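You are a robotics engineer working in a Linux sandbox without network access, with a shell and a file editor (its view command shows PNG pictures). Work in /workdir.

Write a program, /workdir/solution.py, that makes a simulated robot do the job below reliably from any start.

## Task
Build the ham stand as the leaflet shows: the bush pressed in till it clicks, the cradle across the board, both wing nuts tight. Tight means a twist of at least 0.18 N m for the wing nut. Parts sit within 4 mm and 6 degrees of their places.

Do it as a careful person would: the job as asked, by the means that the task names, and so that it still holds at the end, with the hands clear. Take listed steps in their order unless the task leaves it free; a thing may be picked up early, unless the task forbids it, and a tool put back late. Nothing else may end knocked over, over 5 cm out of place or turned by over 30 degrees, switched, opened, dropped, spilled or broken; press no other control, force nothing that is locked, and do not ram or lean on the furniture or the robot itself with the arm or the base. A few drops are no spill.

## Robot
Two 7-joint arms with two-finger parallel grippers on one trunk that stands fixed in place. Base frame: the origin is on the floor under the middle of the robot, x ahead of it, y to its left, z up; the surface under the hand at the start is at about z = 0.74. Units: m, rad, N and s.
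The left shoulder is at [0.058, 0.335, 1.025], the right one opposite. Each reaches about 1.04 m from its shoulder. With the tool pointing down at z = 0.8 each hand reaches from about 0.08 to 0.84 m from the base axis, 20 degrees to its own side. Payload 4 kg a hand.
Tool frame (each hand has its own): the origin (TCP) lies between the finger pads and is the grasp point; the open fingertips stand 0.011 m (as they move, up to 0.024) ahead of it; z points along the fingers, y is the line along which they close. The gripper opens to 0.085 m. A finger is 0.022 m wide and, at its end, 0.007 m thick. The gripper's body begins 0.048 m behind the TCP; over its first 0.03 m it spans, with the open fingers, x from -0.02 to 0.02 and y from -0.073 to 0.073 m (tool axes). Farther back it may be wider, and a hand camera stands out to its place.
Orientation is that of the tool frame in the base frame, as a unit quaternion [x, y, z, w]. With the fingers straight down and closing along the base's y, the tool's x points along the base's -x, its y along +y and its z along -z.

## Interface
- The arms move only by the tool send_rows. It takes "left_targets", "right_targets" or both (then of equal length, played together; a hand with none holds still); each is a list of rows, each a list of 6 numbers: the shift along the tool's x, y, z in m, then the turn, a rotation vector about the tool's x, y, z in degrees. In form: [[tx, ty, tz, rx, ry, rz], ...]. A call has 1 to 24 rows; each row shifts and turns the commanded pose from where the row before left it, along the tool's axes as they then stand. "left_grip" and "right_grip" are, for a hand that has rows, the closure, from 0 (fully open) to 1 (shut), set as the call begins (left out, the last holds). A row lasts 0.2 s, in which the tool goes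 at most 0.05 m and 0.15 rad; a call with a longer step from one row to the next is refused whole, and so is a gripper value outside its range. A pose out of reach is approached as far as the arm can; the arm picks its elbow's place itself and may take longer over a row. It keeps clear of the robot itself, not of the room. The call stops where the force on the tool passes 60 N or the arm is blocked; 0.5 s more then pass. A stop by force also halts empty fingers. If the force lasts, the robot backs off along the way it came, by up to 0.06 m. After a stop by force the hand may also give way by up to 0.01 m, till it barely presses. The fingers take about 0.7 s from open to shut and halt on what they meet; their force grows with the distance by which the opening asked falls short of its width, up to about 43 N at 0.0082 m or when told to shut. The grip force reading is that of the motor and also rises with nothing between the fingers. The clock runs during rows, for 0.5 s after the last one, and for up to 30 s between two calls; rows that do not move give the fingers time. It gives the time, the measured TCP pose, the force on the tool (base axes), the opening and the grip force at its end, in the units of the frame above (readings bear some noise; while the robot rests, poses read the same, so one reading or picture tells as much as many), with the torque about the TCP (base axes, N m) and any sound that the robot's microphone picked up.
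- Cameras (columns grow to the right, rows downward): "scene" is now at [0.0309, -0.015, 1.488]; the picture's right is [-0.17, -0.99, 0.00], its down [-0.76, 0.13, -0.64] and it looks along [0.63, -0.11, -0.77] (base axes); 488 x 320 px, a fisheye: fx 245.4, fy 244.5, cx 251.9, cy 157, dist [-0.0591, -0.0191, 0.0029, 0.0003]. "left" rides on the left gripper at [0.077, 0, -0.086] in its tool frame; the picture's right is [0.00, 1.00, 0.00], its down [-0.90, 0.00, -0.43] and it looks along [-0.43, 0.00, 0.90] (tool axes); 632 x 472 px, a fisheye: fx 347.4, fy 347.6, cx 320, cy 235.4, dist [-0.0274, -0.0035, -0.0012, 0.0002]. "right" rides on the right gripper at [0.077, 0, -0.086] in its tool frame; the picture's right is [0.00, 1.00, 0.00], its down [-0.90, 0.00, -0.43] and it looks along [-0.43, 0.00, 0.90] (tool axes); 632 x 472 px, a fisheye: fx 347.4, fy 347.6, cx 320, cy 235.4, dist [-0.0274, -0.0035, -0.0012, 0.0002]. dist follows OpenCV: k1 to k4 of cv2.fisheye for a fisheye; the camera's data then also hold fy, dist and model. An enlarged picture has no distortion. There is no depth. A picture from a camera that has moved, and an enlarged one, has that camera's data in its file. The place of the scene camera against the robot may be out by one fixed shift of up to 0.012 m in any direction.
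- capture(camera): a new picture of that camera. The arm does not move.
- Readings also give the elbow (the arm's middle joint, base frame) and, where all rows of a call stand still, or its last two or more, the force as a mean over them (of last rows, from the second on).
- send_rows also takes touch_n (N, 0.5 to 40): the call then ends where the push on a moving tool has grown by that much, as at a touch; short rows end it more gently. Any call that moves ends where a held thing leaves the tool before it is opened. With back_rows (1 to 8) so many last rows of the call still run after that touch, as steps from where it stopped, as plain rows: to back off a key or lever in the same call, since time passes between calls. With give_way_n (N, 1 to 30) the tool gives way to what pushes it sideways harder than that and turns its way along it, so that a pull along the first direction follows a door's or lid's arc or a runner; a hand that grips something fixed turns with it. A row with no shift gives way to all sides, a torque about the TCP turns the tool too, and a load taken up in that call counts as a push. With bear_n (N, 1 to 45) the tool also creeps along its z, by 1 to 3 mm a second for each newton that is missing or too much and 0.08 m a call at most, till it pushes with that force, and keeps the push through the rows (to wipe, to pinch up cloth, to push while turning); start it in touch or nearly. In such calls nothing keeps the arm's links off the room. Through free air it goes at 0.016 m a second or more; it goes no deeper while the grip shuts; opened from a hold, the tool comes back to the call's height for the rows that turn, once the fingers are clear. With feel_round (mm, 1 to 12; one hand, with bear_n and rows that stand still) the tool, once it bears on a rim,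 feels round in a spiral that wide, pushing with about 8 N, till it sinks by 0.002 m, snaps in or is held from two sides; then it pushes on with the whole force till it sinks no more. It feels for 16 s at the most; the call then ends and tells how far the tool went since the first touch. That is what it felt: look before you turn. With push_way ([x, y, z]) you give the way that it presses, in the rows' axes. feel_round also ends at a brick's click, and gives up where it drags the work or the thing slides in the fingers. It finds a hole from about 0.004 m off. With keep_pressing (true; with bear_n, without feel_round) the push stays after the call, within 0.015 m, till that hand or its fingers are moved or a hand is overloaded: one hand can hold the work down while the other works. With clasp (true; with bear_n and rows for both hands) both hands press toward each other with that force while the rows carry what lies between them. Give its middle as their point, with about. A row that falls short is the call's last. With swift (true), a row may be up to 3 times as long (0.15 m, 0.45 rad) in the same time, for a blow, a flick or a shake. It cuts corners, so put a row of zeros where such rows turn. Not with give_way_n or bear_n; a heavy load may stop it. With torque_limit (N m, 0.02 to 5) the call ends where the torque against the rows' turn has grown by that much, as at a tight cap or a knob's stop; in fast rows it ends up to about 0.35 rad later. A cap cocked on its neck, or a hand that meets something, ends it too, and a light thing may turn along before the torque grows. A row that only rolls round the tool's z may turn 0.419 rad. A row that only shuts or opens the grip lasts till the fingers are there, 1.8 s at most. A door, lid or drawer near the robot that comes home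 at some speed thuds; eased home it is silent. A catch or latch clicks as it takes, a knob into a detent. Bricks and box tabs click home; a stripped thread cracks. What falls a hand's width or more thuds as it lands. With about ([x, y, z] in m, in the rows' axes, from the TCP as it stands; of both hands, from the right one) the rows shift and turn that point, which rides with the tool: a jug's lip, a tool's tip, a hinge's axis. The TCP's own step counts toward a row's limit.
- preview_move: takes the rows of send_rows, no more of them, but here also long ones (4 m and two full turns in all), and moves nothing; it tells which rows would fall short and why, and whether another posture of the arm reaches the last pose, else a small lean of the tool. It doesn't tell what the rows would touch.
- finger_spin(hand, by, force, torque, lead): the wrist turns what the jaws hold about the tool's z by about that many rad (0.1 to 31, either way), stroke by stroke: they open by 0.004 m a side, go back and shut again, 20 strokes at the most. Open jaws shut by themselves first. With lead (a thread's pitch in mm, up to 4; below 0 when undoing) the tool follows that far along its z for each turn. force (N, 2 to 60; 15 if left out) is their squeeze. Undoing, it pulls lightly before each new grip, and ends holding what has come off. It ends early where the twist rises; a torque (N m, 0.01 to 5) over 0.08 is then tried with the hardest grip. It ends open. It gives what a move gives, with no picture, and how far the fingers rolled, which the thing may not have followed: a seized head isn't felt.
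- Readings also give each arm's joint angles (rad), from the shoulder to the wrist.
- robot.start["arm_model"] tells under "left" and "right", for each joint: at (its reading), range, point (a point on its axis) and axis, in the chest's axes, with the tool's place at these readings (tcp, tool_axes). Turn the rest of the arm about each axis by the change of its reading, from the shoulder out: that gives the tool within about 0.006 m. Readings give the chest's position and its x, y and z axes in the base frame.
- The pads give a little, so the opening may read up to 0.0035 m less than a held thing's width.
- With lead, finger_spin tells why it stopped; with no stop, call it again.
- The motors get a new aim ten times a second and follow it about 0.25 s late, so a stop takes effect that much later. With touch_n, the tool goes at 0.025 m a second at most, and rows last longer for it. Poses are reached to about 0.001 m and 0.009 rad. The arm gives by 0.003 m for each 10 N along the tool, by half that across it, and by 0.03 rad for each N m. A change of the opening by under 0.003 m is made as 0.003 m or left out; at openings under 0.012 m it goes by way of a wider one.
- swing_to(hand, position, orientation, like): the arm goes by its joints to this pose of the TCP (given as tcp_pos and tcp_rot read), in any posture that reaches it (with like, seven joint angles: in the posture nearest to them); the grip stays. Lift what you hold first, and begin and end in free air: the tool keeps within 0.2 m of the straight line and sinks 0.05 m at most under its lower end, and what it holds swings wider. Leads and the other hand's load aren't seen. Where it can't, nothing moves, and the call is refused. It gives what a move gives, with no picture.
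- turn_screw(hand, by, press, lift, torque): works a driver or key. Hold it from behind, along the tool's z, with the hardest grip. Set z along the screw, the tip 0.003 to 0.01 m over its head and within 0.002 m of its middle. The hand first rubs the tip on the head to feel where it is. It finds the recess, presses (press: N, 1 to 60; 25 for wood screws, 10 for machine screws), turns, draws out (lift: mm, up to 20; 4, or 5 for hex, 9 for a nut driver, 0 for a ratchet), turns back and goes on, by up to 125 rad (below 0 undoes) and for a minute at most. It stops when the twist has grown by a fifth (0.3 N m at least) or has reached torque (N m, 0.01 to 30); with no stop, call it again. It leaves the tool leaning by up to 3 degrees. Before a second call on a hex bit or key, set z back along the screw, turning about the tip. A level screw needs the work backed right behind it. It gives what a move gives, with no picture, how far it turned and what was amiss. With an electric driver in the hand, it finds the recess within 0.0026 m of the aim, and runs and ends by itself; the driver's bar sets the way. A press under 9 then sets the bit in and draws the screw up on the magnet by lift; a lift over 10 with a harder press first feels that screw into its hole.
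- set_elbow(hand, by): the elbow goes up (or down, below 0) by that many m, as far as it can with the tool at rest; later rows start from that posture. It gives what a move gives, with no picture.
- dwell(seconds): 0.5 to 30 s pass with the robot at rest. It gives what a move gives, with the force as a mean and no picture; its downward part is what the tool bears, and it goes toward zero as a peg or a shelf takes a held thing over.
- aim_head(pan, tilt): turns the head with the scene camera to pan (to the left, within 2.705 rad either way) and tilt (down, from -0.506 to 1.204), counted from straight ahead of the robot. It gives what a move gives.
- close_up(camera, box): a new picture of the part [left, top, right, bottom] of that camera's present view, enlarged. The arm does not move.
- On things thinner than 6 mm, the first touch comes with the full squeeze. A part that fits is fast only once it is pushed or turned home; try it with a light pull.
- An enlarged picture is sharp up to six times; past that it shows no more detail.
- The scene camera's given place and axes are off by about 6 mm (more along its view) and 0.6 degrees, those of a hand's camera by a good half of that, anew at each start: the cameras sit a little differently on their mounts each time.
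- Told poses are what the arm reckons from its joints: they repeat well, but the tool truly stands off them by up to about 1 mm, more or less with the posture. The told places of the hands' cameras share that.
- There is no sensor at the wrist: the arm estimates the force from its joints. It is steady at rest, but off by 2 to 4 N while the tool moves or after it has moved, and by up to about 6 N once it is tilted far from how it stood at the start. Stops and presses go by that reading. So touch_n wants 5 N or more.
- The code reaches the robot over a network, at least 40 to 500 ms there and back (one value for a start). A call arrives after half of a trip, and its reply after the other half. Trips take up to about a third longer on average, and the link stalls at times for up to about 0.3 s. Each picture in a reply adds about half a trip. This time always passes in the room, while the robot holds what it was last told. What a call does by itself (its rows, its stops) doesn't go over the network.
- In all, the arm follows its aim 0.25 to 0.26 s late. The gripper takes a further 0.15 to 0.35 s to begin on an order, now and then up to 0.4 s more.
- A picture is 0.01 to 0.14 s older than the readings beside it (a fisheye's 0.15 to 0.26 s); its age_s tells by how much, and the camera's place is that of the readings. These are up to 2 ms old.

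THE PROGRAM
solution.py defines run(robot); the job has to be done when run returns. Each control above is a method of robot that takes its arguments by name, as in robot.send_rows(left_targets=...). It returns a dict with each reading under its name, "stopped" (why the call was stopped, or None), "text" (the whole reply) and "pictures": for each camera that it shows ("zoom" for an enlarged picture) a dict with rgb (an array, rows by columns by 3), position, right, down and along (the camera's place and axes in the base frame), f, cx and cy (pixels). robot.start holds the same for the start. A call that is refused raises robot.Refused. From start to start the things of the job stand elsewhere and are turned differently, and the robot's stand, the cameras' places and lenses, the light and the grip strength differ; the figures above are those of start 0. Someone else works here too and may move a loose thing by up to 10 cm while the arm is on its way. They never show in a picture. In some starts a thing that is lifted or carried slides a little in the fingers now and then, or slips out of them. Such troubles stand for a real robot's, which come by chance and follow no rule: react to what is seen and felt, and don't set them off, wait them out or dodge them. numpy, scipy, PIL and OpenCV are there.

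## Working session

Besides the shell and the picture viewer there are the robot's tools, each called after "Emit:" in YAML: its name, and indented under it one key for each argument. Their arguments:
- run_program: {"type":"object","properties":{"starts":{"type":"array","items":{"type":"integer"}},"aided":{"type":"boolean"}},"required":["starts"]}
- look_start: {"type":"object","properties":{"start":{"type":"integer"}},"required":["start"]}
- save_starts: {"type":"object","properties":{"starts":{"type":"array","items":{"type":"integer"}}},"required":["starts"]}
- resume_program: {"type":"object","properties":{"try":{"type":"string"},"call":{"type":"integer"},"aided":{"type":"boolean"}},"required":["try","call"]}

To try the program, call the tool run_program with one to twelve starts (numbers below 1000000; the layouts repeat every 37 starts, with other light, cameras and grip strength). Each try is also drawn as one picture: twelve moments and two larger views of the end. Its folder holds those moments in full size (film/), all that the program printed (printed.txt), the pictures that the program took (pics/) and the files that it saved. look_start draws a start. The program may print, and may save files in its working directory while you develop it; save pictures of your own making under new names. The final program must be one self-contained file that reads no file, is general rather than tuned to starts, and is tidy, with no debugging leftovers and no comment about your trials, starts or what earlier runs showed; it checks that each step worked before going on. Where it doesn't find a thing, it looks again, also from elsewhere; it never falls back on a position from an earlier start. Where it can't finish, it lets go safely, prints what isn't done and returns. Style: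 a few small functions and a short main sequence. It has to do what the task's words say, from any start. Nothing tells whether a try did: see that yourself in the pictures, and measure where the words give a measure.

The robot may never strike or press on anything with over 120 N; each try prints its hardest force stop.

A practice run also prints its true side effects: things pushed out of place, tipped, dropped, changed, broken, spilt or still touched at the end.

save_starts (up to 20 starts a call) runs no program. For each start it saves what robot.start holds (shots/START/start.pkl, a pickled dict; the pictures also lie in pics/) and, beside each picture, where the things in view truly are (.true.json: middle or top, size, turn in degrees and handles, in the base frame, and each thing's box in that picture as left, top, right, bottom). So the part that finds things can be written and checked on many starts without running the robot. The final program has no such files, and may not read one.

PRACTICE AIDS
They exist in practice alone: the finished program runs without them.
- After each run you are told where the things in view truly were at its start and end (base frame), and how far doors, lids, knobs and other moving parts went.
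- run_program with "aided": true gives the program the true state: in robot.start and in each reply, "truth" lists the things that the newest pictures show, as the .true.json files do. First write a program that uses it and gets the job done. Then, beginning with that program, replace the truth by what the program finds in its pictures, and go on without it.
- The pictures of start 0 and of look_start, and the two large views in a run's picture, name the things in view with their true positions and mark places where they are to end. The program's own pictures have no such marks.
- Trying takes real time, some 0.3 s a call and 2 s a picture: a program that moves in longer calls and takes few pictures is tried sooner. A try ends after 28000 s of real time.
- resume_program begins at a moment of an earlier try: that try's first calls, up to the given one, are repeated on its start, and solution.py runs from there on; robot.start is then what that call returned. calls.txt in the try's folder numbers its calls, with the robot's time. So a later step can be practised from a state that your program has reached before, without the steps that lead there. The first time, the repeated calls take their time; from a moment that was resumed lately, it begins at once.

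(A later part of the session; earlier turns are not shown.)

```bash
cd /workdir && cat src/a_geom.py src/c_fit.py src/d_arm.py
```

```text
"""Builds the ham stand of the leaflet with two arms.

Every part is a small solid model. The hand cameras find a part by matching the model's edges,
once before it is taken and again in the fingers, and each fit is felt and then looked at.
Lengths are metres, except in the part drawings, which are millimetres.
"""
import heapq
from collections import namedtuple
from functools import cached_property, lru_cache
from itertools import product

import cv2
import numpy as np
from scipy import ndimage
from scipy.spatial.transform import Rotation

MM = 0.001
UP = np.array([0.0, 0.0, 1.0])
inv, norm = np.linalg.inv, np.linalg.norm


# ---------------------------------------------------------------- poses

def shift(x=0.0, y=0.0, z=0.0):
    T = np.eye(4)
    T[:3, 3] = x, y, z
    return T


def turn(axis, degrees):
    """A rotation about 'x', 'y', 'z' or a vector."""
    axis = np.eye(3)["xyz".index(axis)] if isinstance(axis, str) else axis / norm(axis)
    return twist(np.r_[0, 0, 0, axis * np.radians(degrees)])


def twist(six):
    T = shift(*six[:3])
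    T[:3, :3] = cv2.Rodrigues(np.array(six[3:], float))[0]
    return T


def untwist(T):
    return np.r_[T[:3, 3], Rotation.from_matrix(T[:3, :3]).as_rotvec()]


def carry(T, points):
    """Points moved by a pose, or by each of several poses."""
    return np.asarray(points) @ np.swapaxes(T[..., :3, :3], -1, -2) + (spot(T)[:, None] if T.ndim > 2 else spot(T))


def spot(T):
    return T[..., :3, 3]


def at(point, T):
    """The orientation of T at another point."""
    moved = T.copy()
    moved[:3, 3] = point
    return moved


def raised(T, height):
    return shift(z=height) @ T


def angle(a, b):
    return np.degrees(np.arccos(np.clip(a @ b / norm(a) / norm(b), -1, 1)))


def swivel(A, B):
    """The angle between two orientations, in degrees."""
    return np.degrees(np.arccos(np.clip((np.sum(A[:3, :3] * B[:3, :3]) - 1) / 2, -1, 1)))


def between(A, B, part):
    return at(spot(A) + part * (spot(B) - spot(A)), A @ twist(part * untwist(inv(A) @ B)))


def levelled(T, rest):
    """The orientation nearest to T's in which a thing lies the same way up as in a rest."""
    up = T[:3, :3] @ rest[2, :3]
    return at(spot(T), turn(np.cross(up, UP) + 1e-12, angle(up, UP)) @ T)


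def thinned(rows, count):
    return rows[np.linspace(0, len(rows) - 1, count).astype(int)]


def heading(vector):
    return np.degrees(np.arctan2(vector[1], vector[0]))


# ---------------------------------------------------------------- solids

class Prism:
    """A convex outline drawn out along an axis, added to a solid or cut from it."""

    def __init__(self, outline, low, high, axis="z", cut=False, taper=1.0):
        outline = np.array(outline, float)
        middle = outline.mean(0)
        order = {"z": [0, 1, 2], "x": [2, 0, 1], "y": [0, 2, 1]}[axis]
        ends = [(outline, low), (middle + (outline - middle) * taper, high)]
        self.rings = [np.c_[ring, np.full(len(ring), level)][:, order] * MM for ring, level in ends]
        a, b = self.rings
        along = np.eye(3)["xyz".index(axis)]
        normals = np.vstack([np.cross(np.roll(a, -1, 0) - a, b - a), along, along])
        anchors = np.vstack([a, a[0], b[0]])
        outward = np.sign(np.sum(normals * (anchors - np.vstack([a, b]).mean(0)), 1))
        self.normals = normals * (outward / norm(normals, axis=1))[:, None]
        self.offsets = np.sum(self.normals * anchors, 1)
        self.bounds = np.vstack([a, b]).min(0), np.vstack([a, b]).max(0)
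        self.cut = cut

    def holds(self, points):
        near = np.all((points >= self.bounds[0]) & (points <= self.bounds[1]), 1)
        near[near] = np.all(points[near] @ self.normals.T <= self.offsets, 1)
        return near

    def lines(self):
        """Each edge as its two ends and, where it only is a facet of a round face, that face's normal."""
        a, b = self.rings
        for i in range(len(a)):
            yield a[i - 1], a[i], np.zeros(3)
            yield b[i - 1], b[i], np.zeros(3)
            before, after = self.normals[(i - 1) % len(a)], self.normals[i]
            yield a[i], b[i], (before + after) / 2 if angle(before, after) < 20 else np.zeros(3)


def box(x, y, low, high, middle=(0, 0), corner=0, **more):
    arc = np.radians(np.linspace(0, 90, 7) if corner else [45])
    outline = [(middle[0] + sx * (x / 2 - corner) + corner * np.cos(a + k * np.pi / 2),
                middle[1] + sy * (y / 2 - corner) + corner * np.sin(a + k * np.pi / 2))
               for k, (sx, sy) in enumerate([(1, 1), (-1, 1), (-1, -1), (1, -1)]) for a in arc]
    return Prism(outline, low, high, **more)


def rod(diameter, low, high, middle=(0, 0), **more):
    a = np.radians(np.arange(0, 360, 12))
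    return Prism(np.c_[np.cos(a), np.sin(a)] * diameter / 2 + middle, low, high, **more)


def bore(diameter, mouth, low, high):
    """A hole with both mouths chamfered."""
    depth = (mouth - diameter) / 2
    return [rod(diameter, low - 1, high + 1, cut=True),
            rod(mouth, high + 0.01, high - depth, cut=True, taper=diameter / mouth),
            rod(mouth, low - 0.01, low + depth, cut=True, taper=diameter / mouth)]


def mirrored(outline):
    return [outline, [(-a, b) for a, b in outline]]


class Solid:
    """Prisms joined and cut in their order, with points strewn along the edges that result.

    The edges of a rounded solid only show where they are its outline.
    """

    def __init__(self, prisms, spacing, rounded=False):
        self.prisms, self.rounded = prisms, rounded
        rows = []
        for prism in prisms:
            for a, b, normal in prism.lines():
                count = max(1, round(norm(b - a) / (spacing * MM)))
                rows += [(a + (b - a) * (i + 0.5) / count, (b - a) / norm(b - a), normal) for i in range(count)]
        points, tangents, normals = (np.array(column) for column in zip(*rows))
        u = np.cross(tangents, [0.31, 0.53, 0.79])
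        u /= norm(u, axis=1)[:, None]
        ring = np.radians(np.arange(2, 360, 5))[:, None, None]
        around = points + 0.1 * MM * (np.cos(ring) * u + np.sin(ring) * np.cross(tangents, u))
        filled = self.holds(around).sum(0)
        on_skin = (filled > 4) & (filled < 68)
        keep = on_skin & (normals.any(1) | (np.abs(filled - 36) > 7))
        self.points, self.tangents, self.normals = points[keep], tangents[keep], normals[keep]
        self.low, self.high = self.points.min(0), self.points.max(0)
        self.middle, self.size = (self.low + self.high) / 2, norm(self.high - self.low)

    def holds(self, points):
        flat = points.reshape(-1, 3)
        inside = np.zeros(len(flat), bool)
        for prism in self.prisms:
            inside[prism.holds(flat)] = not prism.cut
        return inside.reshape(points.shape[:-1])

    @cached_property
    def skin(self):
        return self.strewn(max(1.5 * MM, self.size / 200))

    def strewn(self, step):
        """Points all over the surface, at most a step apart."""
        ticks = [np.linspace(a + 1e-5, b - 1e-5, int((b - a) / step) + 2) for a, b in zip(self.low, self.high)]
        grid = np.stack(np.meshgrid(*ticks, indexing="ij"), -1)
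        inside = self.holds(grid)
        return np.vstack([grid[inside & ~ndimage.binary_erosion(inside)], self.points])

    def hides(self, points, eye):
        """Which points the solid hides from the eye, all in its own frame."""
        way = (eye - points) / norm(eye - points, axis=1)[:, None]
        with np.errstate(divide="ignore", invalid="ignore"):
            ends = np.sort([(self.low - points) / way, (self.high - points) / way], 0)
        first, last = np.maximum(ends[0].max(1), 0), np.minimum(ends[1].min(1), norm(eye - points, axis=1))
        hidden = first < last
        steps = first[hidden] + 0.5 * MM + np.linspace(0, 1, 40)[:, None] ** 1.5 * (last - first)[hidden]
        hidden[hidden] = self.holds(points[hidden] + steps[..., None] * way[hidden]).any(0)
        return hidden

    def seen_from(self, eye):
        """The points and tangents of the edges and outlines that show from the eye, in its own frame."""
        way = (eye - self.points) / norm(eye - self.points, axis=1)[:, None]
        across = norm(np.cross(way, self.tangents), axis=1)
        keep = (np.abs(np.sum(way * self.normals, 1)) <= 0.105 * across) & (across > 0.3)
        if self.rounded:
            keep &= self.normals.any(1) | ~self.holds(self.points - 0.5 * MM * way)
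        keep[keep] = ~self.hides(self.points[keep] + 0.15 * MM * self.normals[keep], eye)
        return self.points[keep], self.tangents[keep]


# ---------------------------------------------------------------- pictures

def sectors(directions):
    """Which of eight ways each line runs."""
    return np.round(np.arctan2(directions[:, 1], directions[:, 0]) * 8 / np.pi).astype(int) % 8


def edge_layers(dx, dy):
    """Where a picture with these gradients has a crisp edge (0 to 1), for each of the eight ways."""
    xx, xy, yy = (np.einsum("ijk,ijk->ij", a, b) for a, b in ((dx, dx), (dx, dy), (dy, dy)))
    ways = np.arange(8, dtype=np.float32) * np.pi / 8
    along = [np.sqrt(np.abs(xx * c * c + xy * (2 * c * s) + yy * s * s)) for c, s in zip(np.cos(ways), np.sin(ways))]
    slopes = [np.maximum(along[k - 4] - along[k], 0) for k in range(8)]
    crisp = [np.maximum(slope - 0.7 * cv2.blur(slope, (7, 7)), 0) for slope in slopes]
    return [cv2.dilate(slope / (slope + 0.2), np.ones((3, 3), np.uint8)) for slope in crisp]


def hidden(points, eye, shapes):
    """Which points are hidden from the eye by some solids at their poses."""
    gone = np.zeros(len(points), bool)
    for solid, T in shapes:
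        gone[~gone] = solid.hides(carry(inv(T), points[~gone]), carry(inv(T), eye))
    return gone


class View:
    """An enlarged picture, with the pose of its camera and the solids that may stand in the way."""

    def __init__(self, picture, pose, blockers=()):
        self.rgb, self.f = picture["rgb"], picture["f"]
        self.centre = np.array([picture["cx"], picture["cy"]])
        self.pose, self.blockers = pose, list(blockers)
        self.tone = cv2.GaussianBlur(np.sqrt(self.rgb.astype(np.float32) + 8), (0, 0), 1.0)

    @lru_cache(12)
    def layers(self, shrink):
        """The edges of each direction in a shrunken copy."""
        dy, dx = np.gradient(cv2.resize(self.tone, None, fx=shrink, fy=shrink, interpolation=cv2.INTER_AREA), axis=(0, 1))
        return np.array([cv2.blur(layer, (3, 3)) for layer in edge_layers(dx, dy)])

    def pixels(self, points):
        local = carry(inv(self.pose), points)
        return self.f * local[..., :2] / np.maximum(local[..., 2:], 0.01) + self.centre

    def shows(self, pixels, margin=3):
        return np.all((pixels > margin) & (pixels < np.array(self.rgb.shape[1::-1]) - 1 - margin), -1)

    def sample(self, image, pixels):
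        pixels = pixels.astype(np.float32)
        return cv2.remap(image, pixels[..., 0], pixels[..., 1], cv2.INTER_LINEAR, borderMode=cv2.BORDER_REPLICATE)

    def tint(self, kind, T):
        """How well the top of a thing at a pose shows in its own tint (0 to 1)."""
        points = kind.top(T)
        shown = self.shows(self.pixels(points)) & ~hidden(points, spot(self.pose), self.blockers)
        return np.mean(shown * tinted(self.sample(self.tone, self.pixels(points)[None]), kind.tint))

    def cover(self, shapes):
        """The part of the picture that some solids take up (0 or 1)."""
        mask = np.zeros(self.rgb.shape[:2], np.float32)
        for solid, T in shapes:
            pixels = self.pixels(carry(T, solid.skin))
            mask[tuple(pixels[self.shows(pixels)].astype(int).T[::-1])] = 1
        return cv2.morphologyEx(mask, cv2.MORPH_CLOSE, np.ones((5, 5), np.uint8))

    def scale(self, point):
        """Pixels to the metre at a point."""
        return self.f / max(carry(inv(self.pose), point)[2], 0.01)


class Edges:
    """The edges of a solid that a view should show, and the picture's contrast across each."""

    def __init__(self, view, solid, T):
        eye = spot(view.pose)
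        points, tangents = solid.seen_from(carry(inv(T), eye))
        keep = view.shows(view.pixels(carry(T, points)))
        self.framed = keep.sum()
        others = [(shape, place) for shape, place in view.blockers
                  if shape is not solid or norm(spot(place) - spot(T)) > solid.size / 4]
        keep[keep] = ~hidden(carry(T, points[keep]), eye, others)
        self.view, self.points = view, points[keep]
        self.scale = view.scale(carry(T, self.points.mean(0) if keep.any() else solid.middle))
        self.origin = view.pixels(carry(T, self.points))
        along = view.pixels(carry(T, self.points + tangents[keep] * MM)) - self.origin
        along /= norm(along, axis=1)[:, None] + 1e-9
        self.across = np.c_[-along[:, 1], along[:, 0]]
        span = min(int(1.5 * MM * self.scale), 50) + 6
        self.steps = np.arange(-span, span + 1.0)
        self.contrast = self.profile(along) if len(self.points) else np.zeros((0, len(self.steps)))

    def profile(self, along):
        grid = self.origin[:, None] + self.across[:, None] * self.steps[:, None]
        tone = sum(self.view.sample(self.view.tone, grid + k * along[:, None]) for k in (-2, 0, 2)) / 3
        slope = norm(np.gradient(tone, axis=1), axis=2)
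        crisp = np.maximum(slope - cv2.blur(slope, (11, 1)), 0)
        return crisp / (crisp + 0.25)

    def scores(self, poses, cell):
        """Roughly how well the picture has the edges where each of many poses puts them."""
        if not len(self.points):
            return np.zeros(len(poses))
        shrink = min(1, 2 ** (np.round(-2 * np.log2(cell * self.scale)) / 2))
        layers = self.view.layers(shrink)
        points, across = thinned(self.points, 100), thinned(self.across, 100)
        pixels = self.view.pixels(carry(poses.astype(np.float32), points.astype(np.float32)))
        column, row = np.clip((pixels + 0.5) * shrink, 0, np.array(layers.shape[:0:-1]) - 1).astype(int).T
        return layers[sectors(across[:, ::-1] * [1, -1])[:, None], row, column].mean(0)

    def offsets(self, T):
        return np.sum((self.view.pixels(carry(T, self.points)) - self.origin) * self.across, 1)

    def pulls(self, T, width):
        """How far each edge wants to go (m), how surely, and how a shift and turn of T would move it."""
        gaps = self.steps - self.offsets(T)[:, None]
        weight = self.contrast ** 3 * np.exp(-0.5 * (gaps / max(width * self.scale, 1.3)) ** 2)
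        total = weight.sum(1) + 1e-9
        world = carry(T, self.points)
        local = carry(inv(self.view.pose), world)
        slope = np.c_[self.across, -np.sum(self.across * local[:, :2], 1) / local[:, 2]] / local[:, 2:]
        slope = slope @ self.view.pose[:3, :3].T * self.view.f / self.scale
        return ((weight * gaps).sum(1) / total / self.scale, total / (total + 0.1),
                np.c_[slope, np.cross(world - spot(T), slope)])

    def found(self, T, width=0.3 * MM):
        """For each edge, how clearly the picture has it where T puts it (0 to 1)."""
        near = np.abs(self.steps - self.offsets(T)[:, None]) <= max(width * self.scale, 1.0)
        return np.minimum((self.contrast * near).max(1, initial=0) * 2, 1)


def freedom(mm, degrees, axes=np.eye(4), pivot=np.zeros(3)):
    """The stiffness that ties a fit to its first guess: its play along some axes, and about them at a pivot."""
    play = np.r_[np.broadcast_to(mm, 3) * MM, np.radians(np.broadcast_to(degrees, 3))]
    lever = np.eye(6)
    lever[:3, 3:] = np.cross(pivot, np.eye(3))
    lever = np.kron(np.eye(2), axes[:3, :3].T) @ lever
    return lever.T @ np.diag(play ** -2.0) @ lever


Fit = namedtuple("Fit", "pose match evidence")


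def nudged(T, six):
    return at(spot(T) + six[:3], twist(six) @ T)


def sweep(edges, guess, tie, seed):
    """The likeliest pose within the play of a tie, found by trying many, ever closer round the best."""
    spread, dice, best = np.linalg.cholesky(inv(tie)), np.random.default_rng(seed), np.zeros((1, 6))
    for scatter, cell, count in ((1, 0.8 * MM, 2500), (0.3, 0.45 * MM, 1200), (0.12, 0.25 * MM, 600)):
        tries = best[dice.integers(len(best), size=count)] + scatter * dice.standard_normal((count, 6))
        moves = tries @ spread.T
        poses = np.tile(guess, (count, 1, 1))
        poses[:, :3, :3] = Rotation.from_rotvec(moves[:, 3:]).as_matrix() @ guess[:3, :3]
        poses[:, :3, 3] += moves[:, :3]
        scores = np.mean([e.scores(poses, cell) for e in edges], 0) - 0.002 * np.sum(tries ** 2, 1)
        best = tries[np.argsort(-scores)[:25]]
    return poses[scores.argmax()]


def refine(edges, T, guess, tie):
    for width in np.geomspace(0.6 * MM, 0.15 * MM, 8):
        stiffness, force = tie.copy(), -tie @ np.r_[spot(T) - spot(guess), untwist(T @ inv(guess))[3:]]
        for e in edges:
            gap, sure, lever = e.pulls(T, width)
            weight = sure * 12 / max(len(gap), 40) / max(width / 2, 0.15 * MM, 0.5 / e.scale) ** 2
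            stiffness += lever.T @ (lever * weight[:, None])
            force += lever.T @ (weight * gap)
        T = nudged(T, np.linalg.solve(stiffness, force))
    found = np.concatenate([e.found(T) for e in edges])
    return Fit(T, found.sum() / max(len(found), 25, 0.25 * sum(e.framed for e in edges)), np.sum(found - 0.4))


def fit(views, solid, guess, tie, tries=3):
    """Slides a solid (or one for each view) till its edges lie on the pictures'.

    Gives its pose, the share of its edges that are found, and how much speaks for it in all.
    """
    def edges(T):
        return [Edges(view, shape, T) for view, shape in zip(views, solid if isinstance(solid, list) else [solid] * 2)]

    first = edges(guess)
    starts = [sweep(first, guess, tie, seed) for seed in range(tries)]
    return max((refine(edges(T), T, guess, tie) for T in starts), key=lambda found: found.evidence)


# ---------------------------------------------------------------- searching a picture

class Chart:
    """A view seen from straight above, as level slices that tell where it has edges of each direction, or a tint."""

    def __init__(self, view, centre, half, cell):
        self.view, self.centre, self.cell, self.count = view, centre, cell, int(half / cell)
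        ticks = np.arange(-self.count, self.count + 1) * cell
        self.grid = centre + np.stack(np.meshgrid(ticks, ticks, 0, indexing="ij"), -1)[:, :, 0]
        self.tone = cv2.GaussianBlur(view.tone, (0, 0), max(0.5 * cell * view.scale(centre), 0.5))

    @lru_cache(20)
    def slice(self, level):
        """The tones at a level, and the edges of each direction."""
        pixels = self.view.pixels(self.grid + level * 2 * self.cell * UP)
        tone, shown = self.view.sample(self.tone, pixels), self.view.shows(pixels)[..., None]
        return tone, edge_layers(*(slope * shown for slope in np.gradient(tone, axis=(0, 1))))

    def marks(self, kind, T):
        """The row, column, level and layer of 90 edges of a thing (layers 0 to 7) and 24 spots on its top (layer 8)."""
        eye = spot(self.view.pose) - self.centre
        points, tangents = (thinned(column, 90) for column in kind.solid.seen_from(carry(inv(T), eye)))
        points, tangents = carry(T, points), tangents @ T[:3, :3].T
        tangents -= (points - eye) * tangents[:, 2:] / (points - eye)[:, 2:]
        cells = np.round(np.vstack([points, kind.top(T)]) / self.cell / [1, 1, 2]).astype(int)
        return np.c_[cells, np.r_[sectors(tangents), [8] * 24]]

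    def scores(self, kind, poses, margin):
        """How well a kind's edges and tint match for each shift of each pose over the chart, short of a margin."""
        size = 2 * (self.count - margin) + 1
        marks = np.array([self.marks(kind, T) for T in poses]) + [margin, margin, 0, 0]
        sums = np.zeros((len(poses), 2, size, size), np.float32)
        for level in np.unique(marks[..., 2]):
            tone, edges = self.slice(level)
            layers = [*edges, tinted(tone, kind.tint)]
            for n, m in np.argwhere(marks[..., 2] == level):
                i, j, _, layer = marks[n, m]
                sums[n, layer // 8] += layers[layer][i:i + size, j:j + size]
        return (edges / 90 * (0.5 + tints / 48) for edges, tints in sums)

    def search(self, kind, poses, count, cover):
        """The likeliest places on the chart, off a cover, for a thing in any of some poses over the origin."""
        margin = int(norm(carry(poses, kind.solid.points)[..., :2], axis=2).max() / self.cell) + 2
        peaks, chosen, places = [], [], self.grid[margin:-margin, margin:-margin]
        free = 1 - 0.7 * self.view.sample(cover, self.view.pixels(places + carry(poses[0], kind.solid.middle)))
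        for T, scores in zip(poses, self.scores(kind, poses, margin)):
            scores *= free
            tops = np.argwhere(scores == cv2.dilate(scores, np.ones((13, 13), np.uint8)))
            for i, j in tops[np.argsort(-scores[tuple(tops.T)])[:count]]:
                peaks.append((scores[i, j], shift(*places[i, j]) @ T))
        for _, T in sorted(peaks, key=lambda peak: -peak[0]):
            middle = carry(T, kind.solid.middle)
            if len(chosen) < count and all(norm(middle - carry(C, kind.solid.middle)) > 6 * self.cell or kind.skew(T, C) > 25
                                           for C in chosen):
                chosen.append(T)
        return chosen


def tinted(tone, tint):
    """How well tones keep to a tint (0 to 1): to bounds on the logarithms of red and of blue over green."""
    hue = 2 * np.log(tone[..., ::2] / tone[..., 1:2])
    return np.clip(1 + np.minimum(hue - np.float32(tint[::2]), np.float32(tint[1::2]) - hue).min(-1) / 0.08, 0, 1)


def spy(chart, kind, lays, count, play, known=()):
    """The best sightings of a kind on a chart, off some known solids, as their worth (0 to 1) and pose, the best first."""
    view, sightings = chart.view, []
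    for guess in [guess for poses in lays for guess in chart.search(kind, poses, count, view.cover(known))]:
        T, match, _ = fit([view], kind.solid, guess, freedom(play, (1, 1, 3), pivot=guess[:3, :3] @ kind.solid.middle), 1)
        sightings.append((match * (0.5 + 0.5 * view.tint(kind, T)), T))
    return sorted(sightings, key=lambda sighting: -sighting[0])


# ---------------------------------------------------------------- arms

def euler_zyz(R):
    tilt = np.arccos(np.clip(R[..., 2, 2], -1, 1))
    return np.stack([np.arctan2(R[..., 1, 2], R[..., 0, 2]), tilt, np.arctan2(R[..., 2, 1], -R[..., 2, 0])], -1)


def wrapped(radians):
    return (radians + np.pi) % (2 * np.pi) - np.pi


class Arm:
    """The kinematics of one arm: where joint angles put the tool, and which angles suit a tool pose."""

    SWIVELS = np.radians([-50, -25, 0, 25, 50])

    def __init__(self, model, chest):
        self.rest, self.limits = np.array(model["at"]), np.array(model["range"])
        self.points, self.axes = carry(chest, model["point"]), np.array(model["axis"]) @ chest[:3, :3].T
        self.axes /= norm(self.axes, axis=1)[:, None]
        self.tool = shift(*model["tcp"])
        self.tool[:3, :3] = np.array(model["tool_axes"]).T
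        self.tool = chest @ self.tool
        self.shoulder = np.r_[self.points[0, :2], self.points[1, 2]]
        ends = np.array([self.points[1], self.points[3], self.points[5], spot(self.tool)])
        links = np.vstack([UP, np.diff(ends, axis=0)])
        self.lengths = norm(links[1:], axis=1)
        self.signs = np.ones(7)
        self.signs[::2] = np.sign(np.sum(links * self.axes[::2], 1))
        self.roll = turn("z", -heading(self.tool_pose(np.zeros((1, 7)))[0, :3, 0]))[:3, :3]

    def tool_pose(self, angles):
        R, p = np.eye(3), np.zeros(3)
        for point, axis, change in zip(self.points, self.axes, (angles - self.rest).T):
            step = Rotation.from_rotvec(change[:, None] * axis).as_matrix()
            R, p = R @ step, p + np.einsum("...ij,...j->...i", R, point - step @ point)
        T = np.tile(np.eye(4), (len(angles), 1, 1))
        T[:, :3, :3], T[:, :3, 3] = R, p
        return T @ self.tool

    def postures(self, poses):
        """For tool poses (n): joint angles (n, k, 7) with the elbow up, and how awkward each is (inf: impossible).

        It is awkward for a joint to be near its stop, and for the wrist to be near where the other arm waits.
        """
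        upper, fore, hand = self.lengths
        way = poses[:, :3, 3] - hand * poses[:, :3, 2] - self.shoulder
        apart = norm(way[:, :2] - [0.34, -2.25 * self.shoulder[1]], axis=1)[:, None]
        span = norm(way, axis=1)[:, None]
        way = (way / span)[:, None]
        bend = np.arccos(np.clip((span ** 2 - upper ** 2 - fore ** 2) / (2 * upper * fore), -1, 1))
        lift = np.arctan2(fore * np.sin(bend), upper + fore * np.cos(bend))[..., None]
        level = np.cross(UP, way)
        level /= norm(level, axis=-1, keepdims=True)
        hinge = np.cos(self.SWIVELS)[:, None] * level + np.sin(self.SWIVELS)[:, None] * np.cross(way, level)
        frames = []
        for tip in (lift, lift - bend[..., None]):
            z = np.cos(tip) * way + np.sin(tip) * np.cross(way, hinge)
            frames.append(np.stack([np.cross(hinge, z), hinge, z], -1))
        wrist = euler_zyz(np.swapaxes(frames[1], -1, -2) @ poses[:, None, :3, :3] @ self.roll)
        trunk = np.concatenate([euler_zyz(frames[0]), np.broadcast_to(bend[..., None], wrist[..., :1].shape)], -1)
        flipped = wrist * [1, -1, 1] + [np.pi, 0, np.pi]
        angles = wrapped(np.concatenate([np.concatenate([trunk, w], -1) for w in (wrist, flipped)], 1)) * self.signs
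        room = np.minimum(angles - self.limits[:, 0], self.limits[:, 1] - angles)
        tight = np.maximum(0, 1 - room / [0.5, 0.5, 0.5, 0.9, 1.2, 0.45, 0.6])
        cost = (3 * tight ** 2).sum(-1) + 0.4 * np.tile(self.SWIVELS, 2) ** 2
        cost += np.maximum(0, 1 - np.abs(angles[..., 5]) / 0.35) + np.maximum(0, 0.36 - apart) * 20
        return angles, np.where(np.all(room > [0.2, 0.1, 0.2, 0.3, 0.3, 0.1, 0.2], -1) & (apart > 0.25), cost, np.inf)

    def posture(self, poses, near):
        """The joint angles for the first of some poses that are most like given ones, and how awkward they get."""
        angles, cost = self.postures(np.array(poses))
        cost = cost.max(0)
        best = np.argmin(np.minimum(cost, 9) + 5 * np.abs(angles[0] - near).sum(1))
        return angles[0, best], cost[best]

    def choices(self, poses, near):
        """For each way round of the wrist that suits all of some poses: angles for the first and their awkwardness."""
        angles, cost = self.postures(np.array(poses))
        cost = cost.max(0)
        order = cost + 0.2 * np.abs(angles[0] - near).sum(1)
        bests = [half[order[half].argmin()] for half in np.arange(len(cost)).reshape(2, -1)]
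        return [(angles[0, k], cost[k]) for k in sorted(bests, key=order.__getitem__) if np.isfinite(cost[k])]
```

```bash
cd /workdir && ls; ls runs 2>/dev/null | tail -20; cat tools/s.sh tools/seg.sh tools/res.sh tools/final.py; tools/s.sh 039 | cut -c1-200 | head -150
```

```text
__pycache__
exp
final_037.py
pics
runs
shots
solution.py
src
src_bak32
src_bak34
src_v1
src_v2
start0
tools
view
030_start9
031_start9
032_start0
032_start5
032_start9
033_start0
033_start4
033_start6
034_start1
034_start2
034_start7
035_start7
036_start7
037_start8
038_start10
038_start11
038_start12
039_start13
039_start14
039_start15
#!/bin/bash
python3 /workdir/tools/sm.py "$@" | grep -v '^    \[' | sed 's/![0-9]* STOP send_rows stopped in row . (left hand): the held thing left the tool; the commanded pose is now the measu!/~/g; s/; the commanded pose is now the measu[a-z ]*//g'
#!/bin/bash
# seg.sh RUN FROM TO [width]
d=$(ls -d /workdir/runs/$1* | tail -1)
awk -v a=$2 -v b=$3 '{ if (match($0,/^\[[0-9]+/)) c=substr($0,2,RLENGTH-1)+0; if (c>=a && c<=b) print }' $d/log.txt | sed 's/\(\.[0-9][0-9]\)[0-9]*/\1/g; s/  */ /g; s/stopped in row.*asked.*/touch/; s/np.float32//g; s/np.float64//g; s/\[ /[/g; s/ \]/]/g' | grep -v "poise\|swing \|vantage\| arc " | cut -c1-${4:-140}
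#!/bin/bash
# res.sh RUN CALL [harness]: build solution.py resuming from a state (no args: from the start)
cd /workdir
if [ -n "$1" ] && [ "$1" != "-" ]; then d=$(ls -d /workdir/runs/$1* | tail -1); echo "RESUME='$d/state_$2.pkl'" > exp/_resume.py; else echo "RESUME=None" > exp/_resume.py; fi
tools/b.sh ${3:-exp/r1.py} exp/_resume.py
"""Builds the final solution.py: the sources without their trace lines."""
import glob, ast, re, py_compile
text = ''.join(open(f).read() for f in sorted(glob.glob('/workdir/src/[a-z]_*.py')))
lines = [l for l in text.split('\n') if not l.lstrip().startswith('trace(')]
text = '\n'.join(lines)
assert 'trace' not in text and 'six(' not in text
open('/workdir/solution.py', 'w').write(text); py_compile.compile('/workdir/solution.py', doraise=True)
tree = ast.parse(text)
used = {n.id for n in ast.walk(tree) if isinstance(n, ast.Name) and isinstance(n.ctx, ast.Load)} | {n.attr for n in ast.walk(tree) if isinstance(n, ast.Attribute) and isinstance(n.ctx, ast.Load)}
for n in ast.walk(tree):
    if isinstance(n, (ast.FunctionDef, ast.ClassDef)) and n.name not in used and n.name not in ('run', '__init__'): print('unused def', n.name)
    if isinstance(n, ast.Attribute) and isinstance(n.ctx, ast.Store) and n.attr not in used: print('unused attr', n.attr)
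    if isinstance(n, ast.FunctionDef):
        loads = {m.id for m in ast.walk(n) if isinstance(m, ast.Name) and isinstance(m.ctx, ast.Load)}
        for v in {m.id for m in ast.walk(n) if isinstance(m, ast.Name) and isinstance(m.ctx, ast.Store)} | {a.arg for a in n.args.args}:
            if v not in loads and v not in ('_', 'self'): print('unused', v, 'in', n.name)
for n in tree.body:
    if isinstance(n, ast.Assign):
        for m in ast.walk(n):
            if isinstance(m, ast.Name) and isinstance(m.ctx, ast.Store) and m.id not in used: print('unused const', m.id)
print(len(lines), 'lines; too long:', [i + 1 for i, l in enumerate(lines) if len(l) > 130])
== 039_start13

 128/264s dish <r w56 seat c2 t0>0> v069:load0.89(0,0,-4|-1,-0,-0) p z1.36
 164/332s bush <r w30 seat c3 t0>0> p z1.6
 199/407s bush press15 press25 heard: snap'] press35
 208/434s cradle <r w22 seat c1 t0>0> P z-0.48
 245/498s upright <l w56 STOP c12 t0>90>
 269/562s upright <r w16 seat c3 t45>45> p z0.97
 310/643s upright <l w56 STOP c13 t15>75>
 333/703s upright <l w16 seat c3 t15>15> ~ !347 TROUBLE the upright slipped!
 373/794s upright <l w16 seat c4 t15>15> p z0.86
 413/873s brace <r w79 STOP c13 t30>60> arc
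 437/922s brace <l w12 seat c1 t0>0> p z-0.47
 477/1009s saddle <r w50 STOP c8 t0>0> !493 STOP swing_to stopped (right hand): the held thing left the tool! !493 TROUBLE the saddle slipped!
 517/1098s saddle <l w50 seat c3 t22>15> p z-0.66
 554/1177s sleeve <l w15 seat c3 t15>15> p z0.06
 597/1258s sleeve <l w15 seat c2 t0>0> p z-0.26
 636/1325s bar <r w22 STOP c11 t0>0>
 657/1369s bar <l w22 seat c3 t0>0> arc arc p z-0.4
 704/1466s wing nut <r w11 STOP c18 t0>0> !714 noway 0 0! !714 TROUBLE the right arm finds no free way!
 714/1491s wing nut <r w11 STOP c18 t13>30> arc arc v164:load0.95(2,-3,-7|-1,-1,1)
 735/1572s wing nut <r w37 seat c7 t0>90>
 744/1587s wing nut <l w37 seat c7 t0>90> arc p z-0.2
 784/1699s wing nutssssssssssssTT ~ gap0.68
 889/1936s wing nut <r w37 seat c4 t30>30> v198:load0.91(0,0,1|-0,-2,4) p z0.28
 926/2015s wing nutssssssssssssTT gap1.67 !1047 DONE []! | last 1047 2290  ['699', '568'] cpu 339
== 039_start14

 115/229s dish <r w56 seat c1 t0>0> p z1.13
 150/298s bush <r w30 seat c3 t0>0> p z1.39
 185/362s bush press15 heard: snap'] press25
 193/385s cradle <r w22 seat c1 t0>0> p z-0.51
 229/444s upright <l w56 seat c5 t0>90> p z0.83
 272/531s upright <l w56 STOP c12 t15>75>
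 296/592s upright <r w16 seat c3 t45>45> p z1.18
 338/676s brace <r w79 STOP c14 t30>60>
 362/727s brace <l w12 seat c2 t0>0> p z-0.31
 404/801s saddle <r w50 seat c4 t15>15> p z-0.18
 447/878s sleeve <l w15 seat c3 t15>15> p z-0.24
 487/955s sleeve <l w15 seat c1 t15>15> p z0.24
 525/1022s bar <r w22 seat c2 t15>15> P p z-0.36
 567/1096s wing nut <r w37 seat c4 t30>30> arc p z0.31
 606/1165s wing nutssssssTssssssTT gap0.99
 716/1402s wing nut <r w11 STOP c21 t17>0>
 738/1471s wing nut <r w37 seat c5 t0>90>
 747/1486s wing nut <r w37 seat c6 t0>90> arc p z0.7
 786/1587s wing nutssssssssssssTT ~ gap0.43 !906 DONE []! | last 906 1846  ['713', '489'] cpu 260
== 039_start15

 124/298s dish <r w56 seat c8 t30>30> p z1.72
 161/388s bush <r w30 seat c4 t15>15> p z1.72
 198/470s bush press15 heard: snap'] press25
 207/504s cradle <r w22 STOP c11 t60>60> arc
 229/559s cradle <r w22 seat c1 t15>15> !238 TROUBLE the cradle is not where it was!
 276/687s cradle <l w22 STOP c12 t45>45>
 297/746s cradle <r w22 seat c1 t15>15> p z-1.03
 339/826s upright <l w56 seat c4 t0>90> p z0.58
 379/920s upright <l w56 STOP c12 t0>90>
 400/979s upright <l w16 seat c3 t45>45> arc p z0.92
 442/1070s brace <l w58 seat c21 t15>90> arc p z0.29
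 480/1161s saddle <l w50 seat c6 t30>30> p z2.45
 521/1252s sleeve <l w15 seat c1 t15>15> p z0.55
 562/1338s sleeve <l w15 seat c1 t15>15> p z-0.04
 603/1434s bar <r w22 STOP c14 t0>0>
 624/1480s bar <l w22 seat c4 t15>15> p z0.3
 667/1565s wing nut <r w37 seat c7 t15>75>
 677/1588s wing nut <r w37 seat c6 t0>90> p z0.8
 714/1693s wing nutssssssssssssTT ~ gap1.79
 817/1957s wing nut <r w19 STOP c17 t0>0>
 840/2024s wing nut <r w37 seat c5 t0>90>
 848/2039s wing nut <l w37 seat c6 t0>90> arc p z0.28
 892/2163s wing nutsTssTsssssssssT ~T gap1.41
 1027/2488s dish <l w56 seat c2 t0>0> P z2.2 !1081 DONE []! | last 1081 2601  ['721', '586'] cpu 406
```

```bash
cd /workdir && tools/seg.sh 039_start15 200 345 200; ls runs/039_start15 | head -30; cat tools/geo.py
```

```text
[205 499s] press 15 [722.7 -7.2 802.1] [-4.5 -3.6 15.5] None
[206 502s] SOUND ['heard: snap']
[206 502s] press 25 [722.2 -7.5 801.] [-8.7 -5. 24.8] None
[207 504s] STATE cradle ['721', '560'] cpu 155
[207 504s] plan cradle right 22 617 False 11.36 59.98 60.00
[216 529s] v103 measure cradle match 0.88 moved [-1.97 -0.19 0.3] [-0.01 0.02 0.35] at [900.3 -262.1 739.8]
[219 538s] gripped 22.00 22 [-0.18 0.01 0.06 -0.16 0.02 -0.01] [-1. -0.8 -1.]
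[220 539s] REFUSED swing_to it found no way there; nothing moved
[225 552s] v104 load cradle match 0.96 moved [0.02 0.31 -2.43] [-0.73 -0.06 0.02] at [575.3 31.1 771.5] ((0.96), (71.22)) ((0.95), (72.04))
[229 559s] STATE cradle ['721', '527'] cpu 165
[229 559s] plan cradle right 22 195 True 0.94 15.05 15.00
[238 576s] v105 measure cradle match 0.14 moved [7.32 -2.73 0.49] [0.25 0.05 -0.3] at [582.5 27.1 739.]
[238 576s] TROUBLE the cradle is not where it was
[247 597s] v106 measure cradle match 0.18 moved [-3.09 3.44 0.37] [0.25 0.06 5.68] at [572.1 33.3 738.8]
[251 611s] worth cradle 0.72 [566.8 53.51 747.6]
[253 621s] v107 measure cradle match 0.67 moved [1.05 -0.28 -8.77] [-3.71 0.6 1.39] at [568.8 53. 741.3]
[253 621s] v108 measure cradle match 0.14 moved [7.21 7.99 -0.55] [0. 0. 1.58] at [583.1 136.9 749.5]
[253 621s] cand cradle 0.67 0.87 [572.89 90.82 741.31]
[256 628s] v109 measure cradle match 0.59 moved [-0.41 -1.3 8.22] [-0. -0. -0.15] at [568.2 51.8 749.5]
[256 628s] v110 measure cradle match 0.20 moved [-1.84 -15.29 8.23] [-0. -0. 0.44] at [574.9 113.3 749.5]
[256 628s] ground 0.58 0.01 -1.46 False
[256 628s] worth cradle 0.66 [568.12 53.55 746.43]
[258 634s] v111 measure cradle match 0.64 moved [-0.38 -1.65 0.43] [-3.79 0.58 0.35] at [568. 51.8 749.4]
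[258 634s] v112 measure cradle match 0.19 moved [4.56 -0.7 0.55] [-0. 0. 2.78] at [579.9 128.4 749.5]
[258 634s] cand cradle 0.63 0.81 [572.27 89.54 749.41]
[258 634s] worth cradle 0.49 [566.25 50.61 770.51]
[261 642s] worth cradle 0.79 [566.56 51.01 753.2]
[263 653s] v113 measure cradle match 0.73 moved [1.17 -0.63 -6.78] [1.96 -0.18 0.76] at [568.2 50.3 745.1]
[263 653s] v114 measure cradle match 0.25 moved [-0.43 -13.17 -2.36] [0. -0. 0.39] at [575.7 113.2 749.5]
[263 653s] cand cradle 0.72 0.90 [572.65 88.04 745.11]
[266 660s] v115 measure cradle match 0.59 moved [-0.19 0.74 4.35] [-0. 0.01 0.77] at [568.6 51. 749.5]
[266 660s] v116 measure cradle match 0.24 moved [-1.62 -12.55 7.24] [0. -0. -0.11] at [575.5 113.2 752.4]
[266 660s] ground 0.59 -0.06 -1.53 False
[266 660s] worth cradle 0.74 [566.2 51.03 755.08]
[268 666s] v117 measure cradle match 0.68 moved [-0.73 1.08 -13.08] [2.28 -0.15 1.4] at [566.4 52. 740.5]
[268 666s] v118 measure cradle match 0.19 moved [1.16 6.23 -4.04] [0. 0. -5.42] at [581. 131.9 749.5]
[268 666s] cand cradle 0.68 0.87 [570.5 89.74 740.49]
[271 674s] v119 measure cradle match 0.63 moved [1.96 -0.98 9.36] [0.01 -0. 0.14] at [568.4 51. 749.8]
[271 674s] v120 measure cradle match 0.17 moved [3.01 3.7 9.] [0. -0. -3.98] at [580.2 130.8 749.5]
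[271 674s] ground 0.63 0.33 -1.15 False
[271 674s] worth cradle 0.65 [567.23 52.67 775.91]
[273 681s] v121 measure cradle match 0.73 moved [0.83 -1.99 -24.7] [2.5 -0.45 0.74] at [568.5 50.6 749.5]
[273 681s] v122 measure cradle match 0.33 moved [-1.14 -20.92 -24.69] [0. 0. 1.96] at [574.2 107.3 749.5]
[273 681s] cand cradle 0.72 0.84 [572.78 88.35 749.54]
[276 687s] v123 measure cradle match 0.66 moved [-0.31 0.37 0.38] [-0. 0. 0.33] at [568.5 50.9 749.9]
[276 687s] v124 measure cradle match 0.16 moved [-4.32 6.6 0.02] [-0. 0. -5.06] at [576. 132.2 749.6]
[276 687s] ground 0.65 0.40 -1.08 False
[276 687s] STATE cradle ['721', '573'] cpu 221
[276 687s] plan cradle left 22 605 False 12.01 45.00 45.00
[285 711s] v125 measure cradle match 0.86 moved [0.52 0.91 1.91] [-0.01 0. -0.62] at [568.6 51.9 751.8]
[285 711s] v126 measure cradle match 0.16 moved [-2.77 5.3 -0.39] [0. 0. -1.66] at [574.8 131.7 749.5]
[288 722s] gripped 22.00 22 [-0.56 0.29 0.44 0.2 0.04 -0.02] [0.2 0.3 -1.1]
[293 738s] v127 load cradle match 0.92 moved [0.09 -0.08 -2.16] [0.6 -0.02 -0.07] at [575.4 30.5 772.8] ((0.91), (71.04)) ((0.90), (69.61))
[297 746s] STATE cradle ['721', '560'] cpu 229
[297 746s] plan cradle right 22 195 True 0.93 14.96 15.00
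[308 766s] v128 measure cradle match 0.80 moved [-0.45 -1.68 1.58] [-0.22 -0.05 -0.14] at [574.7 28. 739.8]
[311 774s] gripped 22.00 22 [0.34 0.01 0.5 -0.32 0.16 0.27] [0.8 -0.1 0.7]
[315 779s] v129 load cradle match 0.98 moved [-0.39 -0.14 -0.16] [-0.21 -0.05 0.5] at [723.5 -7.1 795.6] ((0.97), (75.04)) ((0.95), (75.49))
[323 796s] v130 load cradle match 0.77 moved [1.19 0.42 -0.59] [0.51 -0.15 -0.12] at [724.8 -6.3 795.] ((0.76), (106.04)) ((0.76), (105.55))
[323 796s] v131 bearer bush match 0.94 moved [-1.18 1.35 0.52] [-0.25 -0.29 0.04] at [723.7 -4.7 753.5]
[323 796s] span 0.00 [[-0.52 1.87 0.52]]
[328 808s] peck [0. -0. 0.] [0.42 -0.8 9.97 0.05 0.02 0.21] [1.1 -1. -2.2] None
[329 809s] slide [0.31 -0.7 3.37 0.05 0.03 0.22] [1. -0.8 -1.4] None
[330 811s] down [0.72 -0.7 -1.03 0.05 0.02 0.21] [0.8 -1.9 1.4] None
[338 822s] v132 seated cradle match 0.84 moved [0.41 0.51 -0.73] [0.78 -0.05 0.21] at [724.1 -3.6 758.8]
[339 826s] STATE upright ['721', '543'] cpu 234
[339 826s] plan upright left 56 224 True 4.34 0.01 90.00
calls.txt
film
film.png
log.txt
pics
printed.txt
solution.py
state_1027.pkl
state_124.pkl
state_161.pkl
state_198.pkl
state_207.pkl
state_229.pkl
state_276.pkl
state_297.pkl
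state_339.pkl
state_379.pkl
state_400.pkl
state_442.pkl
state_480.pkl
state_521.pkl
state_562.pkl
state_603.pkl
state_624.pkl
state_667.pkl
state_677.pkl
state_714.pkl
state_817.pkl
state_840.pkl
state_848.pkl
import sys, time, pickle, glob; sys.path.insert(0,'/workdir/tools')
from common import loadpic, save, load
for _f in sorted(glob.glob('/workdir/src/[a-y]_*.py')): exec(compile(open(_f).read(),_f,'exec'))
np.set_printoptions(suppress=True,linewidth=160,precision=3)
def camera_pose(picture):
    T = shift(*picture["position"]); u, _, v = np.linalg.svd(np.array([picture[k] for k in ("right", "down", "along")]).T); T[:3, :3] = u @ v
    return T
def overlay(view, solid, T, im=None, k=1):
    im=view.rgb.copy() if im is None else im
    e=Edges(view,solid,T); f=e.found(T)
    for p,g in zip(e.origin,f):
        cv2.circle(im,(int(p[0]*16),int(p[1]*16)),16*k,(0,255,0) if g>.6 else (255,0,0),-1,cv2.LINE_AA,4)
    return im
def sheet(path,ims,cols=3,scale=1):
    h=max(i.shape[0] for i in ims); w=max(i.shape[1] for i in ims)
    M=np.zeros((h*((len(ims)+cols-1)//cols),w*cols,3),np.uint8)
    for k,i in enumerate(ims): M[k//cols*h:k//cols*h+i.shape[0],k%cols*w:k%cols*w+i.shape[1]]=i
    save(path,cv2.resize(M,None,fx=scale,fy=scale,interpolation=cv2.INTER_AREA))
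def six(T): 
    u=untwist(T); return np.round(np.r_[u[:3]*1000,np.degrees(u[3:])],2)
def shape_fit(make,params,views,poses,tie,fixed=(),rounds=4,reach=2*MM):
    """joint Gauss-Newton over shape parameters; views is a list of view groups, each group with its own pose"""
    from scipy.spatial import cKDTree
    params=dict(params); poses=list(poses); guess=list(poses)
    names=[k for k in params if k not in fixed]
    for it in range(rounds):
        S=make(**params)
        poses=[fit(vs,S,T,tie)[0] for vs,T,g in zip(views,poses,guess)]
        alt=[make(**{**params,k:params[k]+0.04}) for k in names]
        A=np.eye(len(names))/ (2.0)**2; b=np.zeros(len(names))
        for vs,T,g in zip(views,poses,guess):
            Hpp=tie.copy(); Hps=0; Hss=0; bs=0; bp=np.zeros(6)
            for v in vs:
                e=Edges(v,S,T); gap,sure,lever=e.pulls(T,max(reach/2*0.55**it,0.2*MM))
                idx=cKDTree(S.points).query(e.points)[1]; cols=[]
                for a in alt:
                    d,j=cKDTree(np.c_[a.points,np.abs(a.tangents)*3*MM]).query(np.c_[e.points,np.abs(S.tangents[idx])*3*MM])
                    dp=a.points[j]-e.points; t=S.tangents[idx]; dp-=t*np.sum(dp*t,1)[:,None]
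                    dp[norm(dp,axis=1)>0.1*MM]=0
                    cols.append(np.sum((dp@T[:3,:3].T)*lever[:,:3],1)/0.04)
                Js=np.array(cols).T; w=sure*40/max(len(gap),40)/(0.15*MM)**2
                Hpp=Hpp+lever.T@(lever*w[:,None]); Hps=Hps+lever.T@(Js*w[:,None]); Hss=Hss+Js.T@(Js*w[:,None])
                bp=bp+lever.T@(w*gap); bs=bs+Js.T@(w*gap)
            A+=Hss-Hps.T@np.linalg.solve(Hpp,Hps); b+=bs-Hps.T@np.linalg.solve(Hpp,bp)
        d=np.linalg.solve(A,b); sd=np.sqrt(np.diag(inv(A)))
        for k,x in zip(names,d): params[k]+=x
    print({k:'%.2f±%.2f'%(params[k],s) for k,s in zip(names,sd)})
    S=make(**params)
    res=[fit(vs,S,T,tie) for vs,T,g in zip(views,poses,guess)]
    for r,g in zip(res,guess): print('   match %.2f'%r[1],'d',np.round((spot(r[0])-spot(g))*1000,1),np.round(np.degrees(untwist(r[0]@inv(g))[3:]),2))
    return [overlay(v,S,r[0]) for vs,r in zip(views,res) for v in vs]
KINDS={k.name:k for k in list(globals().values()) if isinstance(k,Kind)}
def reload_views(path):
    d=pickle.load(open(path,'rb')); vs=[]
    for v in d['views']:
        bl=[(KINDS[n].solid if n in KINDS else PALM if n=='body' else BODY if n=='BODY' else fingers(n),P) for n,P in v['blockers']]
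        vs.append(View(dict(rgb=cv2.imdecode(v['jpg'],1),f=v['f'],cx=v['centre'][0],cy=v['centre'][1]),v['pose'],bl))
    return d,vs

def trace(*a): pass
def state(run,n):
    st=pickle.load(open(glob.glob('/workdir/runs/%s*/state_%d.pkl'%(run,n))[0],'rb'))
    class R: Refused=KeyError
    r=R(); r.start=st['start']; bench=Bench(r)
    for h,s in zip(bench.hands,st['hands']): h.mount,h.pose,h.angles,h.width=s['mount'],s['pose'],s['angles'],s['width']
    for t,(p,f,g) in zip(bench.things,st['things']): t.pose,t.seated,t.fast=p,f,g
    return bench
```

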